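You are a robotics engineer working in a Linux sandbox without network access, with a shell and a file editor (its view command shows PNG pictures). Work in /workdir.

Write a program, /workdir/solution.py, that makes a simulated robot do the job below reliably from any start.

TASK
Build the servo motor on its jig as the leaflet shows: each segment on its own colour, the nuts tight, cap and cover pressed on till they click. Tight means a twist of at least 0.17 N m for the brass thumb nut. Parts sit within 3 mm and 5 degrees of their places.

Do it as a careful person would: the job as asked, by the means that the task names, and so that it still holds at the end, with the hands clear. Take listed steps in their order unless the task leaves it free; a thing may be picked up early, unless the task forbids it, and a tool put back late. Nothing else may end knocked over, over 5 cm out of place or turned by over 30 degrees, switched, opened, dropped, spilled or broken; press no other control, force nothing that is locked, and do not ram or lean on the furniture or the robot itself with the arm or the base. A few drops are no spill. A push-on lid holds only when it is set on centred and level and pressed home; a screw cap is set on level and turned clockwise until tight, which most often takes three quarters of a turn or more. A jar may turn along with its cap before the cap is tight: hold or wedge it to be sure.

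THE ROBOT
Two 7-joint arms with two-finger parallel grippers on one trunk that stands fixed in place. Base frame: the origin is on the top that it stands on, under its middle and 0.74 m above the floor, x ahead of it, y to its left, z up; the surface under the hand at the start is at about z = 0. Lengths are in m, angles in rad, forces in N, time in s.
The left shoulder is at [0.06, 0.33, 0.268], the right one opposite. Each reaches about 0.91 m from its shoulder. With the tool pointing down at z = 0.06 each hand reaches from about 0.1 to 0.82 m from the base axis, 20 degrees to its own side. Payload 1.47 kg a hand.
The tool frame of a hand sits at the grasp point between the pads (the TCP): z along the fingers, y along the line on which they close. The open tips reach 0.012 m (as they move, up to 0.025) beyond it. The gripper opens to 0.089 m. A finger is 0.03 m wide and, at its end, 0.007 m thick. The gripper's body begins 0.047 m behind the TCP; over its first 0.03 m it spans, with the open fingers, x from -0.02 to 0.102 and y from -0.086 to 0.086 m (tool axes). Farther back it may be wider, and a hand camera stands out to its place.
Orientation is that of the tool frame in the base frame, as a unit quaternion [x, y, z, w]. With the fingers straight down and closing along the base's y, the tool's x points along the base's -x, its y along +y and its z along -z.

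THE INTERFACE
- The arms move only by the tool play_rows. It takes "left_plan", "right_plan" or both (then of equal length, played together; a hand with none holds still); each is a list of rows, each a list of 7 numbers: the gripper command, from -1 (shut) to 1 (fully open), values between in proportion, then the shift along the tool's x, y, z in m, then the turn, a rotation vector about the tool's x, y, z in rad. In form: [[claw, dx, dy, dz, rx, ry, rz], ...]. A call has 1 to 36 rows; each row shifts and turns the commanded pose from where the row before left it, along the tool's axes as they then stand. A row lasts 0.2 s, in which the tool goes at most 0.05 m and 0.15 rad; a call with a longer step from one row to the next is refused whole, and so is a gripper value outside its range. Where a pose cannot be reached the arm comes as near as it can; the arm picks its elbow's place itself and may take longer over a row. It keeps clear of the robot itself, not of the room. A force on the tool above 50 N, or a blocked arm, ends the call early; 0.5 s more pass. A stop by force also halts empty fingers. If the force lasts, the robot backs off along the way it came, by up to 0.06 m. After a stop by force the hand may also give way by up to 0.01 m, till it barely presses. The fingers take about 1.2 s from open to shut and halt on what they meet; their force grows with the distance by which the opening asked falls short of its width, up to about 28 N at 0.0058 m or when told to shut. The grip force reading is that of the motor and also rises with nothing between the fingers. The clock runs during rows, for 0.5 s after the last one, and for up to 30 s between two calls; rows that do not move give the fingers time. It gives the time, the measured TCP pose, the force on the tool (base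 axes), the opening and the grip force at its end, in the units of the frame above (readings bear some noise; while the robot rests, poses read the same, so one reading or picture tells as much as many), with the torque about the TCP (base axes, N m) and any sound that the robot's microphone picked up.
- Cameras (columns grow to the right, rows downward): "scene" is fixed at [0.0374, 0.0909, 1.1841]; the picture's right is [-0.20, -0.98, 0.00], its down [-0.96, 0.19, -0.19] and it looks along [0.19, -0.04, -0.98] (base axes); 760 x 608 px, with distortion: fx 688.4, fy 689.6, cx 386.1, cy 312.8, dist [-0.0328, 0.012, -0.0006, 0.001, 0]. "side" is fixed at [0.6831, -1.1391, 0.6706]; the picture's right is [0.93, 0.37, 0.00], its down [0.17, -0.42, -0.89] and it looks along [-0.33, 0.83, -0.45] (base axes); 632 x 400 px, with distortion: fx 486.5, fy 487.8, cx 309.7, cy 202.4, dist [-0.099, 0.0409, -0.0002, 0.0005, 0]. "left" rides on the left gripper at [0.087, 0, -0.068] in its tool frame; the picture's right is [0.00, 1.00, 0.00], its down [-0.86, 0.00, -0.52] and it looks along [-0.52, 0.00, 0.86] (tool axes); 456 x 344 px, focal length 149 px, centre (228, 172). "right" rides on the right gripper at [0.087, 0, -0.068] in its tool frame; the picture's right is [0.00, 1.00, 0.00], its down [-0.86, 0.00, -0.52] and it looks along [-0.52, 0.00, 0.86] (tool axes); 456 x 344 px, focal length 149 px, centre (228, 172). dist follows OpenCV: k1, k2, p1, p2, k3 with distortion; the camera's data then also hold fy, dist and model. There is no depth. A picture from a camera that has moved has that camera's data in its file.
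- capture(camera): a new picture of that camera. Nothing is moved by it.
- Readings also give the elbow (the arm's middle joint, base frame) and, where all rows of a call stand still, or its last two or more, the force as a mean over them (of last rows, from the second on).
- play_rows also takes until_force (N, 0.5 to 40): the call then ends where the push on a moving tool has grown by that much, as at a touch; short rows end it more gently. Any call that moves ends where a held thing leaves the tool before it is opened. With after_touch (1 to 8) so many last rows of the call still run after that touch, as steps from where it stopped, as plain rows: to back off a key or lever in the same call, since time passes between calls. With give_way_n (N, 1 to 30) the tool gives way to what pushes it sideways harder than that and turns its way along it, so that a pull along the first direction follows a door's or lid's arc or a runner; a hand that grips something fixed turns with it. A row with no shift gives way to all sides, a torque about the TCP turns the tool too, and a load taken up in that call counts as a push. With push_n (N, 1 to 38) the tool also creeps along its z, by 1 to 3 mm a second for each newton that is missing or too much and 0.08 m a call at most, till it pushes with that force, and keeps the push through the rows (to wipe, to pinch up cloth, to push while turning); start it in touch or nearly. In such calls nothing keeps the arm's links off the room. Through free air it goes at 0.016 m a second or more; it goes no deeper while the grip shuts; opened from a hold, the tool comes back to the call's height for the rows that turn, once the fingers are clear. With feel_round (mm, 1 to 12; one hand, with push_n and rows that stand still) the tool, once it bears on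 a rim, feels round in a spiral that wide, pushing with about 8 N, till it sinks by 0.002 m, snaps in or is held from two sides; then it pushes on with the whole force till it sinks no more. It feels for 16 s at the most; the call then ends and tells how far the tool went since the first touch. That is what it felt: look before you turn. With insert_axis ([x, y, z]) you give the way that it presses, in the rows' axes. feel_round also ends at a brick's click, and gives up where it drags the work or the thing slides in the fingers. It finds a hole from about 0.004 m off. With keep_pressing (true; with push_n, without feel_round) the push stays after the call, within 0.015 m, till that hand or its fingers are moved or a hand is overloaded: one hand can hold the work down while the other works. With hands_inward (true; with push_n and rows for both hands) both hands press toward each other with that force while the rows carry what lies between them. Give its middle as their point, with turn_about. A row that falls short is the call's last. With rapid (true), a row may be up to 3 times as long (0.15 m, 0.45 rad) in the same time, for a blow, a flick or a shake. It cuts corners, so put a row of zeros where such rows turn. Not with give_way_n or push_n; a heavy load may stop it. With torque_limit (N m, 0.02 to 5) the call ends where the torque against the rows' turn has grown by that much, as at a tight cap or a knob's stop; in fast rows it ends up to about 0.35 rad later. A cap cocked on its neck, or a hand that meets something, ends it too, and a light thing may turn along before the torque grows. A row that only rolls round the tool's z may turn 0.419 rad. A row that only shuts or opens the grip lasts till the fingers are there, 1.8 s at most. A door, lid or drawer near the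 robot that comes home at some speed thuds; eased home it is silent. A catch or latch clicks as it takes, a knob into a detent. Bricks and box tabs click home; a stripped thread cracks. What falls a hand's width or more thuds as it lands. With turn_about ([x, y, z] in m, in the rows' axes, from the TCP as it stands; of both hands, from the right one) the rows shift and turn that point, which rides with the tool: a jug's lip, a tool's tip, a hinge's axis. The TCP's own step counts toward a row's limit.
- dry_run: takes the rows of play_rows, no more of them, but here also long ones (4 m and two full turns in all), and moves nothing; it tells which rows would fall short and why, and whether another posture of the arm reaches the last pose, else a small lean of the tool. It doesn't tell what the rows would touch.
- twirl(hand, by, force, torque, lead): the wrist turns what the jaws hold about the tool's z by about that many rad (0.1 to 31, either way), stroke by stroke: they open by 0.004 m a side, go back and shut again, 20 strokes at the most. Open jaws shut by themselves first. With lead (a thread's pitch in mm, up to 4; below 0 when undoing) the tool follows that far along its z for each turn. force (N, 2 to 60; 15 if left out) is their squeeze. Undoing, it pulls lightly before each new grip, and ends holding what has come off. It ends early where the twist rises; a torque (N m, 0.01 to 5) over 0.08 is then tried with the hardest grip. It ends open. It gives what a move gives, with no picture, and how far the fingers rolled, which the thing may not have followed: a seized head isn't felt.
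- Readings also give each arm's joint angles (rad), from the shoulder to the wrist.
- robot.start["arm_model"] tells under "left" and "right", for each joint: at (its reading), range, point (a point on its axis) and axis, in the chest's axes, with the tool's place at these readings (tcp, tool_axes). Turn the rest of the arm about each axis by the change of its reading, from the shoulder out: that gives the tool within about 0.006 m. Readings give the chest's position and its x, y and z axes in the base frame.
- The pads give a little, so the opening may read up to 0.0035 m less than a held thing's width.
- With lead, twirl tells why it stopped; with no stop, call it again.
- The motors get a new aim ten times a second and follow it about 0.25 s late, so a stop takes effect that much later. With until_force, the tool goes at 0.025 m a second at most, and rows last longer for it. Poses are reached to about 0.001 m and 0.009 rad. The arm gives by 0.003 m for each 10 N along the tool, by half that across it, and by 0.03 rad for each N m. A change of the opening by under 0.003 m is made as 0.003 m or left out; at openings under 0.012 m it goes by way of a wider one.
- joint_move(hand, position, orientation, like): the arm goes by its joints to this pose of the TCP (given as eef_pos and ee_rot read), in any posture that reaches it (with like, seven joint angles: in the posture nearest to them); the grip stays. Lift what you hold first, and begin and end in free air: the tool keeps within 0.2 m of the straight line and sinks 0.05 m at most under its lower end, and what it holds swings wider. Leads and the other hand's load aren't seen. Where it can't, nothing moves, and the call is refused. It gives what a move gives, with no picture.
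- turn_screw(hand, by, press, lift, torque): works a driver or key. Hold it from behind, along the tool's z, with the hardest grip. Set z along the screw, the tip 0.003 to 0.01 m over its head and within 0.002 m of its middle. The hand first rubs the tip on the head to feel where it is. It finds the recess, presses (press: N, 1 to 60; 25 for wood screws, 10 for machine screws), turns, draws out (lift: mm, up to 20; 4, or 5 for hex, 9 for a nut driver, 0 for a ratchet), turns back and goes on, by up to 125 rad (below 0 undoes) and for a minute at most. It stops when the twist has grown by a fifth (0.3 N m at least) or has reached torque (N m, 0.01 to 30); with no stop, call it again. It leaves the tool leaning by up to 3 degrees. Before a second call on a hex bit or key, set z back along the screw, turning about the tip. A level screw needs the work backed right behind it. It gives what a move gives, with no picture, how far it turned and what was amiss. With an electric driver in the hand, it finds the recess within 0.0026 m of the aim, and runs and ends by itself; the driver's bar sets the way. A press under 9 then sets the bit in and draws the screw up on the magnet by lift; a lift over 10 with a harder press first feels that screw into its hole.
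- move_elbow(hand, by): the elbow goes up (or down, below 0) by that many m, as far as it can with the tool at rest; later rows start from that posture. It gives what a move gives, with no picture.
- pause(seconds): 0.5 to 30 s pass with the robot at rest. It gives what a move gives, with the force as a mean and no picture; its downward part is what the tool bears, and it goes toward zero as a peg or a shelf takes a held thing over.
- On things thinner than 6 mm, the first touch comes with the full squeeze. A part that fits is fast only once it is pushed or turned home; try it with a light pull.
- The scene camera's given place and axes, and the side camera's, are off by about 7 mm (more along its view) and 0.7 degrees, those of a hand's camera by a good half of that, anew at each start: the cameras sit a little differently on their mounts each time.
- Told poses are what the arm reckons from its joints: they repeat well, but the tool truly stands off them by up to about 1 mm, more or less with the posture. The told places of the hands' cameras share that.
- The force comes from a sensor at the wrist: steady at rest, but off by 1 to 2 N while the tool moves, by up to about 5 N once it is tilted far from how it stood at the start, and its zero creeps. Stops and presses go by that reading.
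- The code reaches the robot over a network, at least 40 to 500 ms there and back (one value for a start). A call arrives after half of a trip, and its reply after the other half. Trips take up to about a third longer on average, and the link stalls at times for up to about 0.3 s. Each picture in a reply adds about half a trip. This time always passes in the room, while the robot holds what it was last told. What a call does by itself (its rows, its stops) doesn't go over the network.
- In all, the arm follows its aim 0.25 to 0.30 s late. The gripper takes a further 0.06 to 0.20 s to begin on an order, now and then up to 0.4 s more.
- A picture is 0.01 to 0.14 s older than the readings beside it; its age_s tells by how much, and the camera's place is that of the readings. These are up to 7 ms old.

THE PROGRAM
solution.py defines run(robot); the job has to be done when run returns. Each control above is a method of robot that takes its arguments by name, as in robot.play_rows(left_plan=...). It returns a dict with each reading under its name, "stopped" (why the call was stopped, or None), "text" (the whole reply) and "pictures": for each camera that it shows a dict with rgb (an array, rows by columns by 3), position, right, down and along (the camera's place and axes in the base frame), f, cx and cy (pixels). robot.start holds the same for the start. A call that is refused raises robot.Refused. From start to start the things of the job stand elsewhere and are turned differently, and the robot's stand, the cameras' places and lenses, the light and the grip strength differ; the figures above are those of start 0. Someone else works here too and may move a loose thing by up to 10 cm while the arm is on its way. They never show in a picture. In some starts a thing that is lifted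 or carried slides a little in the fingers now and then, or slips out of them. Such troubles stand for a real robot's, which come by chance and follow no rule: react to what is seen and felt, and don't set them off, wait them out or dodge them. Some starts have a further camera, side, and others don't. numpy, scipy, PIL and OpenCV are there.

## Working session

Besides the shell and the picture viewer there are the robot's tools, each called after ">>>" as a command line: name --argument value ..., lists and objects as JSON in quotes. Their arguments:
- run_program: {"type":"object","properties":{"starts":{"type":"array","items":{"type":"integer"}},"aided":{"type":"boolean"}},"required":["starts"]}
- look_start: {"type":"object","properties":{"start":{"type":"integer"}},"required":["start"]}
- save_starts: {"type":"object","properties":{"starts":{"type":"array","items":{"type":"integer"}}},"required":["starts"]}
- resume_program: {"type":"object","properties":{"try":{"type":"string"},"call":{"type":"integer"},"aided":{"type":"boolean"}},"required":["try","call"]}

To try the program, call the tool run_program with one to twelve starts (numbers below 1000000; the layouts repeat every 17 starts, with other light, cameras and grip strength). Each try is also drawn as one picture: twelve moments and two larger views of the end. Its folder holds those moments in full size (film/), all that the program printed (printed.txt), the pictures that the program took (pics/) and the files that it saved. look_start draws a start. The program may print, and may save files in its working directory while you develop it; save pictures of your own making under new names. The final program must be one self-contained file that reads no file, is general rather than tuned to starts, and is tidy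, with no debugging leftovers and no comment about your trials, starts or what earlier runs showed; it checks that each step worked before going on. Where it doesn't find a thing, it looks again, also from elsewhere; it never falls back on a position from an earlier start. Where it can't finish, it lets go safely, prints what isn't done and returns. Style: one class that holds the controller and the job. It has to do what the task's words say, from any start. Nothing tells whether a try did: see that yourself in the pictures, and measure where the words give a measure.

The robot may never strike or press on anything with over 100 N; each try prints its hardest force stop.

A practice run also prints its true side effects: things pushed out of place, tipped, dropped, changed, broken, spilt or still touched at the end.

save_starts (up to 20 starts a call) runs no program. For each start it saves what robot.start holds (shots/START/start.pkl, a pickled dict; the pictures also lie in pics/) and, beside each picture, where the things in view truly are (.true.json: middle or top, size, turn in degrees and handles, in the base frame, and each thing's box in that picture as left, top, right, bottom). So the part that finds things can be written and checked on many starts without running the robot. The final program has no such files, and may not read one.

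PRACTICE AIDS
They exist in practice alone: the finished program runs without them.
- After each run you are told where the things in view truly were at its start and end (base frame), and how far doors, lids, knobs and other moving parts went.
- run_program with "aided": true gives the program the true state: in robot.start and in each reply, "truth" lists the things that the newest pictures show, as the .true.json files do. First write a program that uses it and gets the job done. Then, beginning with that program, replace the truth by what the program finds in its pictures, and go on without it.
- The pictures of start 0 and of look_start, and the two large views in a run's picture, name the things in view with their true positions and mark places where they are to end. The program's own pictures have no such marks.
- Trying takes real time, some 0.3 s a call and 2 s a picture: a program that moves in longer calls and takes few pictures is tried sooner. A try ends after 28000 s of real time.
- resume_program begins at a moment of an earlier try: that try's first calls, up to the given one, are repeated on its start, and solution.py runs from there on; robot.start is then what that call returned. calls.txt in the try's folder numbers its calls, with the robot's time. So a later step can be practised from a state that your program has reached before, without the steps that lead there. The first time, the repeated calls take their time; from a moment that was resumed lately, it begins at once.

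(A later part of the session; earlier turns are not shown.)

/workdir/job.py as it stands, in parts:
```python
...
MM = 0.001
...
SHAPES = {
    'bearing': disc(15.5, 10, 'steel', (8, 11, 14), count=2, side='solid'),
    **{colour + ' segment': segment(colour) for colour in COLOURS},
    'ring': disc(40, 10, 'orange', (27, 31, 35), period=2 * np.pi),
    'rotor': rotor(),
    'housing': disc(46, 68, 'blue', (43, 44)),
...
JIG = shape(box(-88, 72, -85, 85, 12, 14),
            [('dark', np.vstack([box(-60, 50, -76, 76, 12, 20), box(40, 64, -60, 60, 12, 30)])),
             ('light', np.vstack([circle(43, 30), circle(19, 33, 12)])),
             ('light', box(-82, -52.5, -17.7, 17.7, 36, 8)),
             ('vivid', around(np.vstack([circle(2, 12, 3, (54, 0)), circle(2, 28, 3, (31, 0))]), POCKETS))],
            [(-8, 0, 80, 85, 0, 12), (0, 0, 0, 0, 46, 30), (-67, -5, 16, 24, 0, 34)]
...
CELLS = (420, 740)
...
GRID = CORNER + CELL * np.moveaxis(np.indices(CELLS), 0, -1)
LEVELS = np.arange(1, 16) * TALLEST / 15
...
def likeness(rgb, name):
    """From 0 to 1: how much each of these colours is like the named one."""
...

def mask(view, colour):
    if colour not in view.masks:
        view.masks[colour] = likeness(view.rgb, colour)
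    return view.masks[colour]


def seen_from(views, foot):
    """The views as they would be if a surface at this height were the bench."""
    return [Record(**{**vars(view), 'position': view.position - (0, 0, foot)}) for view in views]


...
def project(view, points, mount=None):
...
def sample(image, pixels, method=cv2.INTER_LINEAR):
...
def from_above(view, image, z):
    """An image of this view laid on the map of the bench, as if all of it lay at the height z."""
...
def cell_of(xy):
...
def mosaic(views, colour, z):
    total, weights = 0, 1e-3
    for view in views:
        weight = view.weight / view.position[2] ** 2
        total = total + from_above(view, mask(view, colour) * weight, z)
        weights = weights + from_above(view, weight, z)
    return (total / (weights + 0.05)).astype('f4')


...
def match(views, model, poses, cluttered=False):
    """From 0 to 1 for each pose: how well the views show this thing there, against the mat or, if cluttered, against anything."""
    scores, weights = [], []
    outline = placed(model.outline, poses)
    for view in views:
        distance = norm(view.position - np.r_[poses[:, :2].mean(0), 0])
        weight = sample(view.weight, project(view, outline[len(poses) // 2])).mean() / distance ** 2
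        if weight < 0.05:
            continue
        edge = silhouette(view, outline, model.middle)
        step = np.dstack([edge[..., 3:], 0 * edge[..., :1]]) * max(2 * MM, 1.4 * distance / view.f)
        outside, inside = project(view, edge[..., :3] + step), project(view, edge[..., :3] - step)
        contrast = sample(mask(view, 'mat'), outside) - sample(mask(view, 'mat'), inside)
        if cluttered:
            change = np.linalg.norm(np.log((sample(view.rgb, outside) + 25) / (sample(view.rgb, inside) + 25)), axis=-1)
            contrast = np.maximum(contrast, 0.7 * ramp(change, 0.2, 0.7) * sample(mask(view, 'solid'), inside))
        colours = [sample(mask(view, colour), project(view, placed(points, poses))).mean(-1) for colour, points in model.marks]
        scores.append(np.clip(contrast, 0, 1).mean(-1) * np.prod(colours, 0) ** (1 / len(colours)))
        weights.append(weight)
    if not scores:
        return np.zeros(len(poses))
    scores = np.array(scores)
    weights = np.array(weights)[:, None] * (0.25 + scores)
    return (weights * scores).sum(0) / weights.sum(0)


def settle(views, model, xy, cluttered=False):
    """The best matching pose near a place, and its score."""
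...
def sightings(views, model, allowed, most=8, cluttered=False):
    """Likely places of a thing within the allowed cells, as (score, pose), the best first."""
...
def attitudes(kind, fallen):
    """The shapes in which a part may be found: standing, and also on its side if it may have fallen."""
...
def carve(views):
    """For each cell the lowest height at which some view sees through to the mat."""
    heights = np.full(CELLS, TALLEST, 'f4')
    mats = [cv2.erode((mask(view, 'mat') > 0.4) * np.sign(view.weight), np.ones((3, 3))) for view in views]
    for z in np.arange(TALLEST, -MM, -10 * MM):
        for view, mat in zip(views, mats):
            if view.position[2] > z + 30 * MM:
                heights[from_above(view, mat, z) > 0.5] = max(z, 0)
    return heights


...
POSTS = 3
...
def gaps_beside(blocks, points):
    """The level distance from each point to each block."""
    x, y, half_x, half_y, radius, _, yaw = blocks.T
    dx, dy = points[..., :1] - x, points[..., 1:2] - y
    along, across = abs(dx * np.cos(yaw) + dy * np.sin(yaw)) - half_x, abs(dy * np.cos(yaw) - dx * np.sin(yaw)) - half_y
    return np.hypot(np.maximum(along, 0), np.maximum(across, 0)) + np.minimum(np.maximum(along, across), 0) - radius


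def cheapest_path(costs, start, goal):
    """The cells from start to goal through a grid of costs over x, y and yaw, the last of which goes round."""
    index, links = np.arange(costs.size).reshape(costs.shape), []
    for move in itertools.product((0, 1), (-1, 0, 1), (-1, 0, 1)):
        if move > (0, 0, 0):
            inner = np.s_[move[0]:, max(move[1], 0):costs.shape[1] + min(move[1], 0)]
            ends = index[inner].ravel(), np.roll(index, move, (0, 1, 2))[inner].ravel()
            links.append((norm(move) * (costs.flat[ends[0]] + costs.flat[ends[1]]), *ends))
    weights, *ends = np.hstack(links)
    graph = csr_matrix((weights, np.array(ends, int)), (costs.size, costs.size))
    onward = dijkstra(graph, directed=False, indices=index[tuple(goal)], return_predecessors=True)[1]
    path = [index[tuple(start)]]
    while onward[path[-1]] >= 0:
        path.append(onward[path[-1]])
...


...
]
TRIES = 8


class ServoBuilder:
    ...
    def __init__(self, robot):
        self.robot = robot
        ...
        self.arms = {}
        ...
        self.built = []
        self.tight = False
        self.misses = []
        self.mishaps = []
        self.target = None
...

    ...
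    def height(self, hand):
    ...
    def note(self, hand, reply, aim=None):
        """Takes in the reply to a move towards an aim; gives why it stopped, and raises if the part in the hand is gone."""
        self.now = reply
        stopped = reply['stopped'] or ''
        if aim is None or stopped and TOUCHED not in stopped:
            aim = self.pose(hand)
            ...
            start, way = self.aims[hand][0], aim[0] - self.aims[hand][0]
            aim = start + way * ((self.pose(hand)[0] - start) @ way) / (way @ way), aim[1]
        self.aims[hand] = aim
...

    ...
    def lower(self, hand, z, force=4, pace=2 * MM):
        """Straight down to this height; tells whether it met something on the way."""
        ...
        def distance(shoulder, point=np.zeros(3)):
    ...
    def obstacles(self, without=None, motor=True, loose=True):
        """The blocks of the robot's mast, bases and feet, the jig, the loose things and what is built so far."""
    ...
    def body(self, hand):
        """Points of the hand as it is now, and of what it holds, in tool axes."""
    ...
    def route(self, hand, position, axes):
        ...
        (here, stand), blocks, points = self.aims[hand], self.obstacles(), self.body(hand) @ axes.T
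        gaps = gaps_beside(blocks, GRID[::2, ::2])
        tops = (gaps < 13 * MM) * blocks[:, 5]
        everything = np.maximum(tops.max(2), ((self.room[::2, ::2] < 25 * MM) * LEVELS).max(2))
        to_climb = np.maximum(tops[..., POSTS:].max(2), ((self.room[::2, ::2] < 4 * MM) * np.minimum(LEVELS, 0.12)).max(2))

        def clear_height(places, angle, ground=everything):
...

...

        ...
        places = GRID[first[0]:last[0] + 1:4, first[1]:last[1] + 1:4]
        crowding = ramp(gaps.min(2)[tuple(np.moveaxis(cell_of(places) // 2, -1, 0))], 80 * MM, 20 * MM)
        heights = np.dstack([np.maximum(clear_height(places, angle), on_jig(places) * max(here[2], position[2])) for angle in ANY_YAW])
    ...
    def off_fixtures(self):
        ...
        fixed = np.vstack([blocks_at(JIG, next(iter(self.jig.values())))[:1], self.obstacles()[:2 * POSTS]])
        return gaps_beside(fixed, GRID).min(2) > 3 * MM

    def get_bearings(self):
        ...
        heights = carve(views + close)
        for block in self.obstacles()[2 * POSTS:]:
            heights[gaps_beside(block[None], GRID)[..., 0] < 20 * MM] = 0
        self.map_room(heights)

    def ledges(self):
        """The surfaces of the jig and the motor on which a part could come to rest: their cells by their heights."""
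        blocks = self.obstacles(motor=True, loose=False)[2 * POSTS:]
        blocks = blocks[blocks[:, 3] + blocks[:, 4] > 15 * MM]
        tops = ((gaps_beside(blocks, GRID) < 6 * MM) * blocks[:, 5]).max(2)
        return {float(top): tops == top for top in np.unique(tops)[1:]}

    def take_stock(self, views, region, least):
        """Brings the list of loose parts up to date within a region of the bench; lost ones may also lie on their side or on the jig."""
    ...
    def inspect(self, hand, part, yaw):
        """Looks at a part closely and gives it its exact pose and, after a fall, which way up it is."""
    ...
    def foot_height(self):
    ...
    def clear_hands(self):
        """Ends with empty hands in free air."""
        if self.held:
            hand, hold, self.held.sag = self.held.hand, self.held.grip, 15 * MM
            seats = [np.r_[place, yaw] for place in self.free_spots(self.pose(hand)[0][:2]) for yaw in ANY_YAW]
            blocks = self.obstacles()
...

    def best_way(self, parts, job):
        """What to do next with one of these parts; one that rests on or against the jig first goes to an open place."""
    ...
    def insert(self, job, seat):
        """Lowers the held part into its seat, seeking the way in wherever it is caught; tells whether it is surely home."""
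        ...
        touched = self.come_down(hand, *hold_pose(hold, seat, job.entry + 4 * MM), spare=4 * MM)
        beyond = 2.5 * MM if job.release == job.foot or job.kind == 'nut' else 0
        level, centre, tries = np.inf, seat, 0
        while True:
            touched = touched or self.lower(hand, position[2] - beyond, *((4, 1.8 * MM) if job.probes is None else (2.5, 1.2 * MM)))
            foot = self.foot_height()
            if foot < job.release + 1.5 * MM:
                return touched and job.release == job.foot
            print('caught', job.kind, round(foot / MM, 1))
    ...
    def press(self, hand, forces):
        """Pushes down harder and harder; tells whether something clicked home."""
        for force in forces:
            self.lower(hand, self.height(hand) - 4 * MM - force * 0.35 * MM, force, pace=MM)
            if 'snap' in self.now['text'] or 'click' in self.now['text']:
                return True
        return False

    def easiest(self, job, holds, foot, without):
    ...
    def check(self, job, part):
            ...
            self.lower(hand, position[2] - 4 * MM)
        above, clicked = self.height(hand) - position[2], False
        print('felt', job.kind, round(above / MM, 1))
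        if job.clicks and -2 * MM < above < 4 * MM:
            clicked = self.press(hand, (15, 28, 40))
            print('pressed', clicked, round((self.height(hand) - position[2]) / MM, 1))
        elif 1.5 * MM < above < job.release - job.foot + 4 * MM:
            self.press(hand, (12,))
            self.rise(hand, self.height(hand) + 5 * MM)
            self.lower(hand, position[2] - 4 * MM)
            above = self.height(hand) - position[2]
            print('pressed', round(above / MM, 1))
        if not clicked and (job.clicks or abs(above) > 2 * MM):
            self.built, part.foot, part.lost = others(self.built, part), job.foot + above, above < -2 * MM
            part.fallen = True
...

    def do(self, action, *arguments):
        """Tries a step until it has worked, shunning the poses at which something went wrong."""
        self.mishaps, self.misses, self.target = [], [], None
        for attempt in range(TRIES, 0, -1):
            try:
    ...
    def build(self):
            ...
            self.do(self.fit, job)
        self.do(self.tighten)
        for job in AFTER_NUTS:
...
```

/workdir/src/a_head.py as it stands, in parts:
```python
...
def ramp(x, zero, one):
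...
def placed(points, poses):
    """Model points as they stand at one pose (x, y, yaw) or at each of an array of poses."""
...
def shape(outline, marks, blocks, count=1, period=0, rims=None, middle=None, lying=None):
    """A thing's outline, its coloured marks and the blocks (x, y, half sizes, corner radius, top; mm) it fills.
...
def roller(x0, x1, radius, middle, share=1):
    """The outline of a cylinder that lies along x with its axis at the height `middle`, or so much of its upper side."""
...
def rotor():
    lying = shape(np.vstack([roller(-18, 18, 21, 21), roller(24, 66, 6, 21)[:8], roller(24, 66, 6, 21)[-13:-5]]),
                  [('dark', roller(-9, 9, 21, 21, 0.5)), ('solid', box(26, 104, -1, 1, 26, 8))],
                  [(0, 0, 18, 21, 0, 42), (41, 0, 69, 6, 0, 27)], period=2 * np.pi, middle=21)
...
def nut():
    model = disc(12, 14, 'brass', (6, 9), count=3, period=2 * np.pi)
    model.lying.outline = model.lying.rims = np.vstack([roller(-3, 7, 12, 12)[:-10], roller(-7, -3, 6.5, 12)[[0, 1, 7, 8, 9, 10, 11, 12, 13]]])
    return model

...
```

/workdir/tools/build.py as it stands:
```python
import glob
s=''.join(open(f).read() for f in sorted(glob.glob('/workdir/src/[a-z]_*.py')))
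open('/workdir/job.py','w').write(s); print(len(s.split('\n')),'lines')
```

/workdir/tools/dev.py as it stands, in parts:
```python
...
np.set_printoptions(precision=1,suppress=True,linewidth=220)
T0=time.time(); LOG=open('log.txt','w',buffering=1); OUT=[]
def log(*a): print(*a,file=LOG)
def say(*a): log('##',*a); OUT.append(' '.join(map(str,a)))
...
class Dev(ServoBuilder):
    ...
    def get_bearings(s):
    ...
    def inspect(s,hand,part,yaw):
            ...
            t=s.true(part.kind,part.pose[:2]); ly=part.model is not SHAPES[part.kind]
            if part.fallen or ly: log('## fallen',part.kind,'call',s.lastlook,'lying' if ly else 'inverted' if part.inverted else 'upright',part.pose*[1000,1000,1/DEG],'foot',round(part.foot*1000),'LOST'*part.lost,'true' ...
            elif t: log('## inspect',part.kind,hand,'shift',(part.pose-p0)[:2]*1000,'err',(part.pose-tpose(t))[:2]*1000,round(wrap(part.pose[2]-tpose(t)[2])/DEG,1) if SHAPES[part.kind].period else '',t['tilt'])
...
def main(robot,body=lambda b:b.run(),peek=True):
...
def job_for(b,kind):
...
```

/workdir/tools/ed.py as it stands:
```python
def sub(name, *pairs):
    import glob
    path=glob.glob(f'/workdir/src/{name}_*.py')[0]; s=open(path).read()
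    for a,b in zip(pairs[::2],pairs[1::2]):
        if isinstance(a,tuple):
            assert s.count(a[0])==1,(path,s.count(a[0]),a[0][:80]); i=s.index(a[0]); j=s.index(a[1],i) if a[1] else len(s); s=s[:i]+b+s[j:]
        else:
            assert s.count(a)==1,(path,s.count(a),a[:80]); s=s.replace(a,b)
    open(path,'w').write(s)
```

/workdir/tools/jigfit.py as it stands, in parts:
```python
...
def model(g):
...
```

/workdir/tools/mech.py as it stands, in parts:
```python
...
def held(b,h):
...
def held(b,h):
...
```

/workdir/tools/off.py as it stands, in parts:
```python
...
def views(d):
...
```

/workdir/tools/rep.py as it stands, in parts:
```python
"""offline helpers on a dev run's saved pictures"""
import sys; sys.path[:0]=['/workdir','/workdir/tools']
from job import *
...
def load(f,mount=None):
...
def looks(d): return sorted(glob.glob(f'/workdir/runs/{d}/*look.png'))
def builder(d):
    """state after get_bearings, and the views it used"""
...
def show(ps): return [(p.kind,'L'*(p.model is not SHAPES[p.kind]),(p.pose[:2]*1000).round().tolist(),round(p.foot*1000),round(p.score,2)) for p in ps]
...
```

```bash
cd /workdir && grep -a -A30 'line 1305, in fetch' runs/047_start2007/log.txt | tail -6 | cut -c1-200; cat > /tmp/e.py <<'E'
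import sys; sys.path.insert(0,'/workdir/tools')
from ed import sub
sub('a',"""    model.lying.outline = model.lying.rims = np.vstack([roller(-3, 7, 12, 12)[:-10], roller(-7, -3, 6.5, 12)[[0, 1, 7, 8, 9, 10, 11, 12, 13]]])
""","""    body, collar = roller(-3, 7, 12, 12), roller(-7, -3, 6.5, 12)
    model.lying.outline = model.lying.rims = np.vstack([body[(body[:, 0] > -2 * MM) | (abs(body[:, 1]) > 6.5 * MM)], collar[collar[:, 0] < -4 * MM]])
""",
"""    lying = shape(np.vstack([roller(-18, 18, 21, 21), roller(24, 66, 6, 21)[:8], roller(24, 66, 6, 21)[-13:-5]]),
""","""    neck = roller(24, 66, 6, 21)
    lying = shape(np.vstack([roller(-18, 18, 21, 21), neck[neck[:, 3] == 0][::2]]),
""")
sub('b',"""def mask(view, colour):
    if colour not in view.masks:
        view.masks[colour] = likeness(view.rgb, colour)
    return view.masks[colour]
""","""def mask(view, colour):
    \"\"\"The likeness of a whole view to a colour, from 0 to 255.\"\"\"
    if colour not in view.masks:
        view.masks[colour] = np.round(255 * likeness(view.rgb, colour)).astype('u1')
    return view.masks[colour]


def colour_at(view, colour, pixels):
    return sample(mask(view, colour), pixels) / 255
""",
"mask(view, colour) * weight, z)","mask(view, colour) * weight / 255, z)",
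"sample(mask(view, 'mat'), outside) - sample(mask(view, 'mat'), inside)","colour_at(view, 'mat', outside) - colour_at(view, 'mat', inside)",
"sample(mask(view, 'solid'), inside)","colour_at(view, 'solid', inside)",
"sample(mask(view, colour), project(view, placed(points, poses)))","colour_at(view, colour, project(view, placed(points, poses)))",
"(mask(view, 'mat') > 0.4) * np.sign(view.weight), np.ones((3, 3)))","np.uint8(255) * (mask(view, 'mat') > 100) * (view.weight > 0), np.ones((3, 3)))",
"from_above(view, mat, z) > 0.5","from_above(view, mat, z) > 127",
"        weight = view.weight / view.position[2] ** 2","        weight = view.weight / float(view.position[2]) ** 2")
sub('c',"""    x, y, half_x, half_y, radius, _, yaw = blocks.T
    dx, dy = points[..., :1] - x, points[..., 1:2] - y
""","""    (x, y, half_x, half_y, radius, _, yaw), points = blocks.T.astype('f4'), points.astype('f4')
    dx, dy = points[..., :1] - x, points[..., 1:2] - y
""",
"""def cheapest_path(""","""def tops_near(blocks, places, reach):
    \"\"\"For each place the height of the tallest block within this level distance.\"\"\"
    tops = np.zeros(places.shape[:-1])
    for block in blocks:
        tops = np.maximum(tops, (gaps_beside(block[None], places)[..., 0] < reach) * block[5])
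    return tops


def cheapest_path(""")
sub('d',"""        gaps = gaps_beside(blocks, GRID[::2, ::2])
        tops = (gaps < 13 * MM) * blocks[:, 5]
        everything = np.maximum(tops.max(2), ((self.room[::2, ::2] < 25 * MM) * LEVELS).max(2))
        to_climb = np.maximum(tops[..., POSTS:].max(2), ((self.room[::2, ::2] < 4 * MM) * np.minimum(LEVELS, 0.12)).max(2))
""","""        posts, things = (tops_near(some, GRID[::2, ::2], 13 * MM) for some in (blocks[:POSTS], blocks[POSTS:]))
        everything = np.max([posts, things, ((self.room[::2, ::2] < 25 * MM) * LEVELS).max(2)], 0)
        to_climb = np.maximum(things, ((self.room[::2, ::2] < 4 * MM) * np.minimum(LEVELS, 0.12)).max(2))
""","ramp(gaps.min(2)[tuple(np.moveaxis(cell_of(places) // 2, -1, 0))], 80 * MM, 20 * MM)","ramp(gaps_beside(blocks, places).min(2), 80 * MM, 20 * MM)",
"        self.tight = False\n","        self.tight = False\n        self.clicked = False\n",
"""        self.now = reply
        stopped = reply['stopped'] or ''
""","""        self.now, stopped = reply, reply['stopped'] or ''
        self.clicked |= 'snap' in reply['text'] or 'click' in reply['text']
""","/ (way @ way), aim[1]","/ (way @ way + 1e-12), aim[1]")
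sub('e',"""        blocks = blocks[blocks[:, 3] + blocks[:, 4] > 15 * MM]
        tops = ((gaps_beside(blocks, GRID) < 6 * MM) * blocks[:, 5]).max(2)
""","""        tops = tops_near(blocks[blocks[:, 3] + blocks[:, 4] > 15 * MM], GRID, 6 * MM)
""","""        return gaps_beside(fixed, GRID).min(2) > 3 * MM""","""        return tops_near(fixed, GRID, 3 * MM) == 0""",
"""        for block in self.obstacles()[2 * POSTS:]:
            heights[gaps_beside(block[None], GRID)[..., 0] < 20 * MM] = 0
""","""        heights[tops_near(self.obstacles()[2 * POSTS:], GRID, 20 * MM) > 0] = 0
""")
sub('f',"""        for force in forces:
            self.lower(hand, self.height(hand) - 4 * MM - force * 0.35 * MM, force, pace=MM)
            if 'snap' in self.now['text'] or 'click' in self.now['text']:
                return True
        return False
""","""        for force in forces:
            if not self.clicked:
                self.lower(hand, self.height(hand) - 4 * MM - force * 0.4 * MM, force, pace=1.3 * MM)
        return self.clicked
""",
"""        beyond = 2.5 * MM if job.release == job.foot or job.kind == 'nut' else 0
        level, centre, tries = np.inf, seat, 0
""","""        beyond = 3.5 * MM if job.release == job.foot or job.kind == 'nut' else 0
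        level, centre, tries, self.clicked = np.inf, seat, 0, False
""",
"""            foot = self.foot_height()
            if foot < job.release + 1.5 * MM:
""","""            if job.kind == 'shield' and 1.5 * MM < self.foot_height() - job.release < 7 * MM:
                self.lower(hand, position[2] - beyond, 7, 1.2 * MM)
            foot = self.foot_height()
            if job.kind == 'nut' and foot < job.release - 3 * MM:
                raise RuntimeError('the nut does not catch its thread')
            if foot < job.release + 1.5 * MM:
""",
"""        above, clicked = self.height(hand) - position[2], False
""","""        above = self.height(hand) - position[2]
""",
"""            clicked = self.press(hand, (15, 28, 40))
            print('pressed', clicked, round""","""            self.press(hand, (15, 28, 40))
            print('pressed', self.clicked, round""",
"""            self.press(hand, (12,))
""","""            self.lower(hand, position[2] - 8 * MM, 12, MM)
""",
"        if not clicked and (job.clicks or abs(above) > 2 * MM):","        if not self.clicked if job.clicks else abs(above) > 2 * MM:",
"job.foot + above, above < -2 * MM","job.foot + above, bool(above < -2 * MM)",
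"""            hand, hold, self.held.sag = self.held.hand, self.held.grip, 15 * MM
""","""            hand, hold, self.held.sag, self.held.part.fallen = self.held.hand, self.held.grip, 15 * MM, True
""",
"    def do(self, action, *arguments):","    def do(self, action, *arguments, tries=8):","range(TRIES, 0, -1)","range(tries, 0, -1)","self.do(self.tighten)","self.do(self.tighten, tries=3)")
sub('c',"TRIES = 8\n","")
E
python3 /tmp/e.py; python3 tools/build.py; cat > tools/t3.py <<'E'
from rep import *
import resource
rss=lambda:resource.getrusage(0).ru_maxrss//1024
print(rss()); b,views=builder('047_start2017'); print(rss()); t=time.time()
found=sightings(views[:16],JIG,np.ones(CELLS,bool),most=4); print(found[0],rss())
h=carve(views); print(rss(),h.mean()); b.take_stock(views,np.ones(CELLS,bool),.1); print(show(b.loose),rss(),time.time()-t)
b.ledges(); print(rss())
E
python3 tools/t3.py
```

```text
    ~~~~~~~~~~~~^^^^^^^^^^^^^^^^^^^^^^^^^^^^^^^^^^^^^^^^^^^^^^^^^^^^^^^^^^^^^^^^^^^^^^^^^^^^^^^^^^^^^^^^
  File "/workdir/tools/dev.py", line 61, in inspect
    if part.fallen or ly: log('## fallen',part.kind,'call',s.lastlook,'lying' if ly else 'inverted' if part.inverted else 'upright',part.pose*[1000,1000,1/DEG],'foot',round(part.foot*1000),'LOST'*part
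                                                                                                                                                                                             ~~~~~~^~~~~
TypeError: can't multiply sequence by non-int of type 'numpy.bool'

1522 lines
101
260
(0.30720284293019723, array([ 0.3, -0. ,  0. ])) 273
274 0.1702078
[('spacer', '', [329.0, -307.0], 0, 0.9), ('cap', '', [320.0, 314.0], 0, 0.88), ('bearing', '', [576.0, 392.0], 0, 0.79), ('seal', '', [222.0, -44.0], 0, 0.79), ('nut', '', [216.0, -185.0], 0, 0.79), ('pulley', '', [286.0, -219.0], 0, 0.78), ('housing', '', [467.0, -334.0], 0, 0.76), ('red segment', '', [355.0, 259.0], 0, 0.73), ('yellow segment', '', [428.0, 234.0], 0, 0.73), ('shield', '', [364.0, -527.0], 0, 0.73), ('bearing', '', [280.0, 157.0], 0, 0.73), ('nut', '', [171.0, -331.0], 0, 0.72), ('red segment', '', [594.0, 239.0], 0, 0.72), ('green segment', '', [365.0, 114.0], 0, 0.68), ('green segment', '', [446.0, 70.0], 0, 0.66), ('yellow segment', '', [455.0, -74.0], 0, 0.65), ('nut', '', [159.0, 16.0], 0, 0.63), ('cover', '', [90.0, 239.0], 0, 0.59), ('ring', '', [243.0, 350.0], 0, 0.58), ('stand', '', [401.0, -203.0], 0, 0.41), ('rotor', '', [388.0, -152.0], 0, 0.18)] 306 6.5169079303741455
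309
```

```bash
cd /workdir && cat > tools/att.py <<'E'
from rep import *
import collections
S=pickle.load(open('/tmp/looks.pkl','rb')); R=collections.defaultdict(list)
class B(ServoBuilder):
    def __init__(s): s.misses=[]
    def travel(s,*a): pass
    def station_over(s,*a): return 0,0
    def look(s,h): return s.v
b=B(); fits=[]; o=job.fit_edges; os_=job.settle
def st(*a,**k):
    r=os_(*a,**k); b.sc=r[1]; return r
def fe(v,rims,*a,**k):
    r=o(v,rims,*a,**k); fits.append((rims is not b.m.rims,b.sc,r[1])); return r
job.fit_edges=fe; job.settle=st
rng=np.random.default_rng(0)
for c in S:
    if len(sys.argv)>1 and c['kind'].split()[-1] not in sys.argv[1:]: continue
    k=c['kind']; b.v=load(c['f']); b.m=SHAPES[k]; fits.clear()
    if not b.m.lying: continue
    p=Record(kind=k,model=b.m,pose=np.r_[c['xy']+rng.normal(0,1.5*MM,2),0],foot=0,fallen=True,inverted=False,job=None,lost=False)
    try: b.inspect('left',p,0)
    except RuntimeError: pass
    ly=c['tilt']==90 or c['tilt'] is None and c['said']=='lying'
    best=[max((f for f in fits if f[0]==L),key=lambda f:f[1]*f[2]) for L in (False,True)]
    r=best[ly][1]*best[ly][2]/(best[not ly][1]*best[not ly][2]+1e-3)
    R[k.split()[-1],ly].append(r)
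    if r<1.3 or p.lost or p.inverted: print(c['f'][14:-9],k,'true lying' if ly else 'true up',c['said'],np.round(best,2)[:,1:].tolist(),'LOST'*p.lost,'INV'*bool(p.inverted))
for k,v in sorted(R.items()): print(k,len(v),np.round(np.percentile(v,[0,50]),1))
E
python3 tools/att.py
```

```text
042_start0/0395 housing true up pristine [[0.09, 0.15], [0.24, 0.29]]  
042_start1004/0562 housing true up pristine [[0.19, 0.16], [0.26, 0.2]] LOST 
042_start1005/0703 housing true up pristine [[0.13, 0.23], [0.17, 0.19]] LOST 
042_start1006/0124 spacer true up pristine [[0.62, 0.42], [0.62, 0.45]]  
042_start1006/0706 housing true up pristine [[0.12, 0.17], [0.17, 0.19]] LOST 
042_start2/0295 housing true up pristine [[0.11, 0.12], [0.19, 0.18]] LOST 
042_start2/0799 cap true up pristine [[0.83, 0.48], [0.87, 0.96]]  
042_start4/0324 housing true up pristine [[0.12, 0.12], [0.17, 0.11]] LOST 
042_start5/0346 housing true up pristine [[0.02, 0.11], [0.0, 0.2]] LOST 
042_start8/0368 housing true up pristine [[0.08, 0.08], [0.17, 0.25]] LOST 
042_start8/0656 spacer true up pristine [[0.66, 0.85], [0.68, 0.68]]  
046_start1/0242 cap true up upright [[0.86, 0.75], [0.87, 0.58]]  
046_start10/0282 cap true up inverted [[0.8, 1.0], [0.92, 0.5]]  INV
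046_start10/0403 cap true up inverted [[0.6, 1.0], [0.88, 0.54]]  INV
046_start10/0446 housing true up pristine [[0.16, 0.23], [0.26, 0.19]] LOST 
046_start3/0208 housing true up pristine [[0.16, 0.08], [0.23, 0.14]] LOST 
046_start9/0289 ring true up upright [[0.82, 0.98], [0.14, 0.36]]  INV
046_start9/0291 ring true up inverted [[0.83, 1.0], [0.16, 0.11]]  INV
046_start9/0324 ring true up upright [[0.84, 0.94], [0.16, 0.14]]  INV
047_start2007/0285 housing true up pristine [[0.18, 0.22], [0.19, 0.18]] LOST 
047_start2009/0436 housing true up pristine [[0.07, 0.2], [0.14, 0.11]] LOST 
047_start2009/0584 nut true up upright [[0.86, 0.79], [0.64, 0.56]]  INV
047_start2009/0863 nut true up upright [[0.88, 1.0], [0.75, 0.44]]  INV
047_start2011/0346 housing true up pristine [[0.13, 0.11], [0.21, 0.19]] LOST 
047_start2012/0328 housing true up pristine [[0.06, 0.09], [0.17, 0.22]] LOST 
047_start2015/0456 housing true up pristine [[0.01, 0.1], [0.0, 0.05]] LOST 
047_start2017/0311 housing true up pristine [[0.13, 0.11], [0.23, 0.36]]  
047_start2018/0371 housing true up pristine [[0.19, 0.23], [0.22, 0.14]] LOST 
('bearing', False) 36 [1.7 2.6]
('cap', False) 22 [0.5 1.8]
('cap', True) 6 [1.5 1.9]
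('cover', False) 16 [3.6 6.7]
('housing', False) 20 [0.1 0.8]
('housing', True) 2 [6.9 7.5]
('nut', False) 49 [1.7 2.1]
('nut', True) 4 [2.2 2.9]
('pulley', False) 13 [3.8 5.3]
('pulley', True) 1 [6.3 6.3]
('ring', False) 22 [10.7 20. ]
('ring', True) 2 [189.8 228.2]
('rotor', False) 20 [ 3.5 13.6]
('rotor', True) 5 [2.6 3.7]
('seal', False) 16 [3.6 5.1]
('segment', False) 119 [ 8.6 33.6]
('segment', True) 4 [3.6 5.3]
('spacer', False) 14 [0.9 2.1]
```

```bash
cd /workdir && for s in 2012 2018; do grep -a twirl runs/047_start$s/log.txt | sed 's/  */ /g; s/F=\[[^]]*\]//; s/the twist at the wrist rose to the torque asked for/TWIST/' | cut -c1-170; echo; done; grep -a -A40 'STEP cap' runs/047_start2018/log.txt | sed 's/  */ /g' | cut -c1-230 | sed -n '18,34p'
```

```text
456 t=1002 twirl r [394.7 -51.1 137.1] y=70 w=35.6  {'by': 31, 'torque': 0.07} [1801] fingers rolled: 17.977 strokes: 7
457 t=1065 twirl r [394.6 -51.4 135.5] y=-137 w=35.6  {'by': 13.023, 'torque': 0.07} [1866] fingers rolled: 13.02 strokes: 6
514 t=1240 twirl r [314. -3.9 137.7] y=80 w=36.1  {'by': 31, 'torque': 0.07} [2023] fingers rolled: 19.548 strokes: 7
515 t=1293 twirl r [313.5 -4.6 135.8] y=143 w=36.1  {'by': 11.452000000000002, 'torque': 0.07} [2078] fingers rolled: 11.449 strokes: 5
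574 t=1472 twirl r [313.2 -98.2 139.6] y=19 w=35.6  {'by': 31, 'torque': 0.07} [2235] fingers rolled: 19.548 strokes: 7
575 t=1521 twirl r [313.7 -97.9 137.8] y=82 w=35.6  {'by': 11.452000000000002, 'torque': 0.07} [2284] fingers rolled: 11.449 strokes: 5
591 t=1586 twirl r [394.6 -50.6 135. ] y=-132 w=35.6  {'by': 25, 'torque': 0.07} [2361] TWIST fingers rolled: 6.754 strokes: 5
599 t=1630 twirl r [314.2 -4.2 135.3] y=145 w=36.4  {'by': 25, 'torque': 0.07} [2426] TWIST fingers rolled: 6.039 strokes: 4
607 t=1674 twirl r [313.7 -97.6 135.5] y=79 w=35.6  {'by': 25, 'torque': 0.07} [2499] TWIST fingers rolled: 5.725 strokes: 4
615 t=1702 twirl r [394.6 -51. 135.5] y=140 w=36.7  {'by': 12, 'torque': 0.22} [2546] TWIST fingers rolled: 0.244 strokes: 2
623 t=1729 twirl r [313.3 -3.7 135.6] y=114 w=35.6  {'by': 12, 'torque': 0.22} [2596] TWIST fingers rolled: 0.175 strokes: 2
631 t=1756 twirl r [314. -97.1 135.8] y=-155 w=35.6  {'by': 12, 'torque': 0.22} [2642] TWIST fingers rolled: 0.017 strokes: 2

473 t=999 twirl r [ 393.5 -149.9 136.7] y=10 w=35.5  {'by': 31, 'torque': 0.07} [1763] fingers rolled: 19.024 strokes: 7
474 t=1049 twirl r [ 394.4 -149.6 133.5] y=43 w=35.5  {'by': 11.975999999999999, 'torque': 0.07} [1815] fingers rolled: 11.973 strokes: 5
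509 t=1179 twirl r [ 312.8 -102.8 137.5] y=20 w=35.5  {'by': 31, 'torque': 0.07} [1938] fingers rolled: 20.246 strokes: 7
510 t=1230 twirl r [ 313.6 -103.1 136.1] y=124 w=35.5  {'by': 10.754000000000001, 'torque': 0.07} [1998] fingers rolled: 10.751 strokes: 5
544 t=1362 twirl r [ 313.1 -196.8 138.8] y=-0 w=35.9  {'by': 31, 'torque': 0.07} [2123] fingers rolled: 19.548 strokes: 7
545 t=1416 twirl r [ 313.5 -196.6 136.6] y=64 w=35.5  {'by': 11.452000000000002, 'torque': 0.07} [2181] fingers rolled: 11.449 strokes: 5
560 t=1477 twirl r [ 394.4 -149. 135.7] y=-172 w=35.5  {'by': 25, 'torque': 0.07} [2252] TWIST fingers rolled: 6.58 strokes: 5
568 t=1527 twirl r [ 311.9 -102.4 135.6] y=-177 w=36.5  {'by': 25, 'torque': 0.07} [2316] TWIST fingers rolled: 6.196 strokes: 4
576 t=1568 twirl r [ 313.6 -196.2 136.2] y=71 w=36.5  {'by': 25, 'torque': 0.07} [2377] TWIST fingers rolled: 6.109 strokes: 4
584 t=1594 twirl r [ 394.1 -149.1 135.6] y=144 w=35.5  {'by': 12, 'torque': 0.22} [2422] TWIST fingers rolled: 0.017 strokes: 2
592 t=1644 twirl r [ 313.3 -102.8 134.5] y=-35 w=35.5  {'by': 12, 'torque': 0.22} [2539] TWIST fingers rolled: 2.74 strokes: 5
600 t=1670 twirl r [ 313.8 -195.5 135.9] y=-120 w=35.5  {'by': 12, 'torque': 0.22} [2588] TWIST fingers rolled: 0.297 strokes: 2
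608 t=1695 twirl r [ 395. -149. 136.] y=-175 w=35.9  {'by': 12, 'torque': 0.22} [2635] TWIST fingers rolled: 0.035 strokes: 2
616 t=1723 twirl r [ 313. -102.6 135.8] y=145 w=35.5  {'by': 12, 'torque': 0.22} [2687] TWIST fingers rolled: 0.716 strokes: 2
624 t=1748 twirl r [ 314. -195.4 135.6] y=-146 w=35.9  {'by': 12, 'torque': 0.22} [2731] TWIST fingers rolled: 0.017 strokes: 2

738 t=1979 play_ r [ 340.5 -149. 201.8] y=-150 w=16.0 F=[0.2, 0.1, 0.3] {'until_force': 6} [3049] 
739 capture right
740 t=1981 play_ r [ 340.8 -148.4 196.1] y=-150 w=16.0 F=[-0.2, 0.0, 0.7] {'until_force': 4} [3054] row 7: TOUCH
## caught cap 166.3
741 t=1984 play_ r [ 341.2 -147.7 189.8] y=-150 w=16.0 F=[0.1, -0.1, 1.1] {'push_n': 6, 'feel_round': 4} [3064] row 3: it sank and bears again, or is held from two sides the right tool went since the first touch: [-0.0004, 0.0002,
742 t=1986 play_ r [ 341.5 -147.6 189.8] y=-150 w=16.0 F=[-0.2, -0.2, 0.9] {'until_force': 4} [3071] row 2: TOUCH
743 t=1988 play_ r [ 341.9 -147.5 190. ] y=-150 w=16.0 F=[-0.7, -0.7, 1.5] {'until_force': 10} [3080] row 7: TOUCH
744 t=1991 play_ r [ 342.4 -147.1 187.2] y=-150 w=16.0 F=[-4.6, -4.8, 17.0] {'until_force': 20} [3096] heard: snap
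745 t=1993 play_ r [ 342.1 -147.2 187. ] y=-150 w=22.0 F=[0.4, 0.1, 0.2] [3105] 
746 capture right
747 t=1994 play_ r [ 341.2 -147.6 185.8] y=-150 w=22.0 F=[0.3, 0.0, 0.3] [3109] 
748 t=1996 play_ r [ 342. -147.7 218.6] y=-150 w=22.0 F=[0.3, 0.3, 0.0] [3110] 
749 t=1998 play_ r [ 342.4 -147.9 359.2] y=-150 w=22.0 F=[0.1, 0.0, -0.2] [3112] 
750 t=2001 joint r [ 448.9 -432.5 369.1] y=163 w=22.0 F=[0.2, 0.1, 0.2] [-0.1, -0.3, -0.1, 1.9, -0.0, 1.5, 0.1] [3115] 
751 t=2004 joint r [ 274.3 -748.6 360.3] y=117 w=22.0 F=[0.1, 0.3, 0.0] [-1.0, -0.0, -0.1, 1.7, -0.0, 1.5, 0.0] [3117] 
```

View /workdir/runs/047_start2018/film.png

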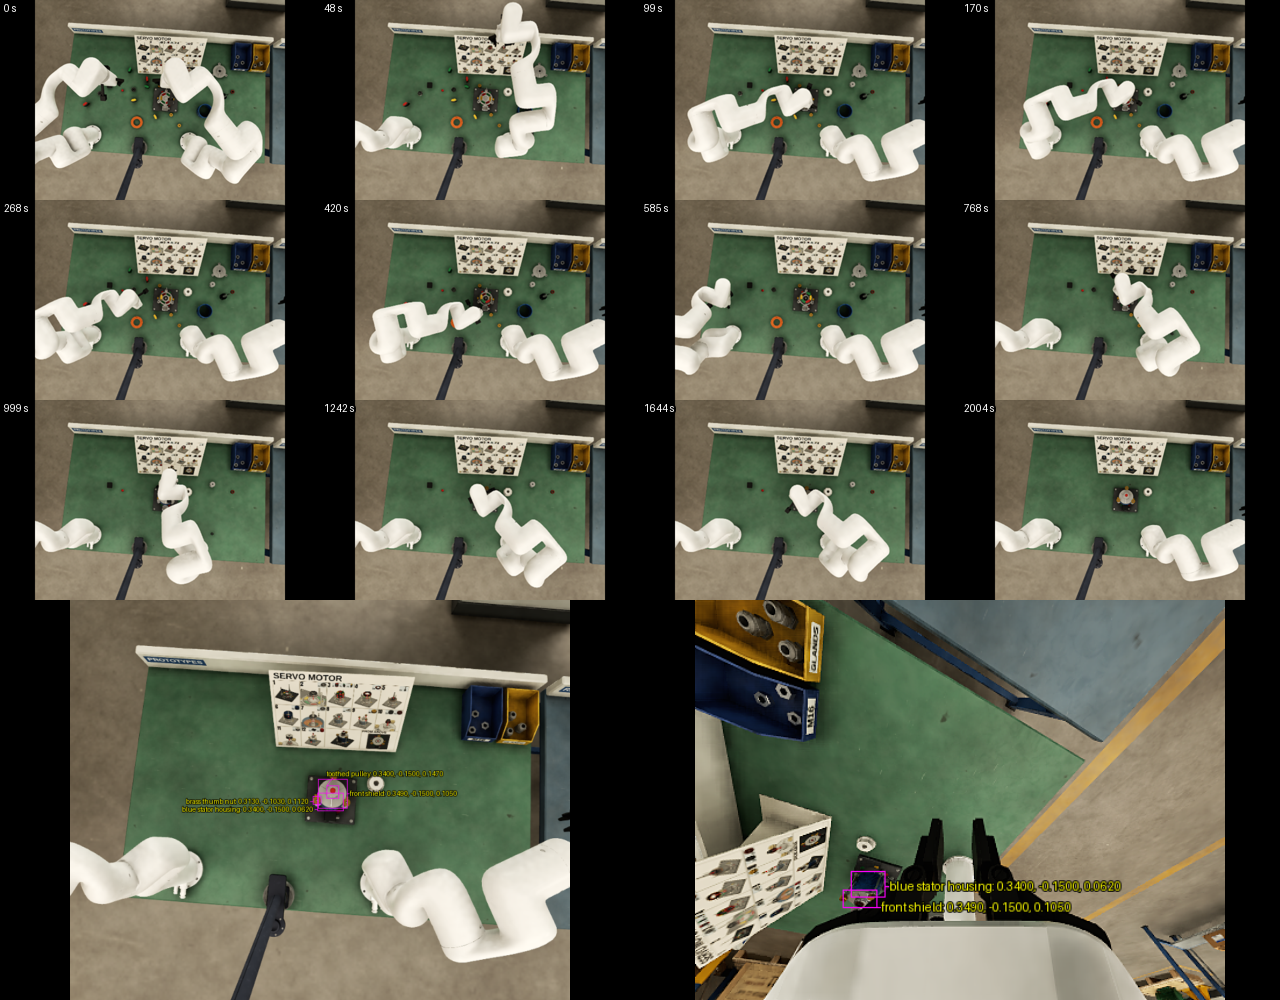

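```bash
cd /workdir && cat > /tmp/e.py <<'E'
import sys; sys.path.insert(0,'/workdir/tools')
from ed import sub
sub('e',"""        for model in attitudes(part.kind, part.fallen):
            pose, score = settle(views, model, part.pose[:2], cluttered=True)
""","""        for model in attitudes(part.kind, True):
            pose, score = settle(views, model, part.pose[:2], cluttered=True)
            belief = 1 if part.fallen or model is part.model else 0.45
""","fits.append((score * (agreement","fits.append((belief * score * (agreement",
"""            part.model, part.pose, part.seen_by = model, pose, hand
""","""            part.model, part.pose, part.seen_by, part.fallen = model, pose, hand, part.fallen or model is not part.model
""")
E
python3 /tmp/e.py; python3 tools/build.py
python3 - <<'E'
s=open('/workdir/tools/dev.py').read()
s=s.replace("            s.n+=1\n","            s.n+=1\n            if time.time()-T0>LIMIT: raise TimeoutError('dev limit')\n").replace("T0=time.time();","LIMIT=5200; T0=time.time();")
s=s.replace("'LOST'*part.lost","'LOST'*bool(part.lost)").replace("'LOST'*p.lost","'LOST'*bool(p.lost)")
s+='''
def flip(b,kind):
    """really turns a part upside down by two tips"""
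    j=job_for(b,kind); p=b.best_way([q for q in b.loose if q.kind==kind and not q.fallen],j).part
    p.fallen=p.inverted=True; p.seen_by=None; old=job.shows_underside; job.shows_underside=lambda v,q:q.model is SHAPES[q.kind]; keep=[q for q in b.loose if q.kind==kind and q is not p]
    for q in keep: q.fallen=False
    try:
        b.do(cycle,b,j,1); job.shows_underside=old; p=next(q for q in b.loose if q.kind==kind and q.fallen)
        def ins(hand,part,yaw):
            Dev.inspect(b,hand,part,yaw)
            if kind=='nut' and part.model is not SHAPES[kind]: part.pose[2]+=np.pi
        b.inspect=ins; b.do(cycle,b,j,1)
    finally: job.shows_underside=old; b.__dict__.pop('inspect',None)
    return j
'''
open('/workdir/tools/dev.py','w').write(s)
E
cat > solution.py <<'E'
import sys,os; sys.path.insert(0,'/workdir/tools')
from dev import *
import dev
START=int(os.getcwd().split('start')[-1])
def body(b):
    b.get_bearings()
    for k in ('nut','cover','seal','nut','ring','cap','nut'):
        try:
            log('## ==== STEP',k,'call',b.robot.n)
            for q in b.loose: q.fallen=False
            j=flip(b,k); log('## should be inverted now'); b.do(cycle,b,j)
        except TimeoutError: raise
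        except Exception: log(traceback.format_exc()); say('FAIL',k,traceback.format_exc()[-150:])
        b.clear_hands()
def run(robot): dev.main(robot,body) if START>3000 else dev.main(robot)
E
```

```text
1523 lines
```

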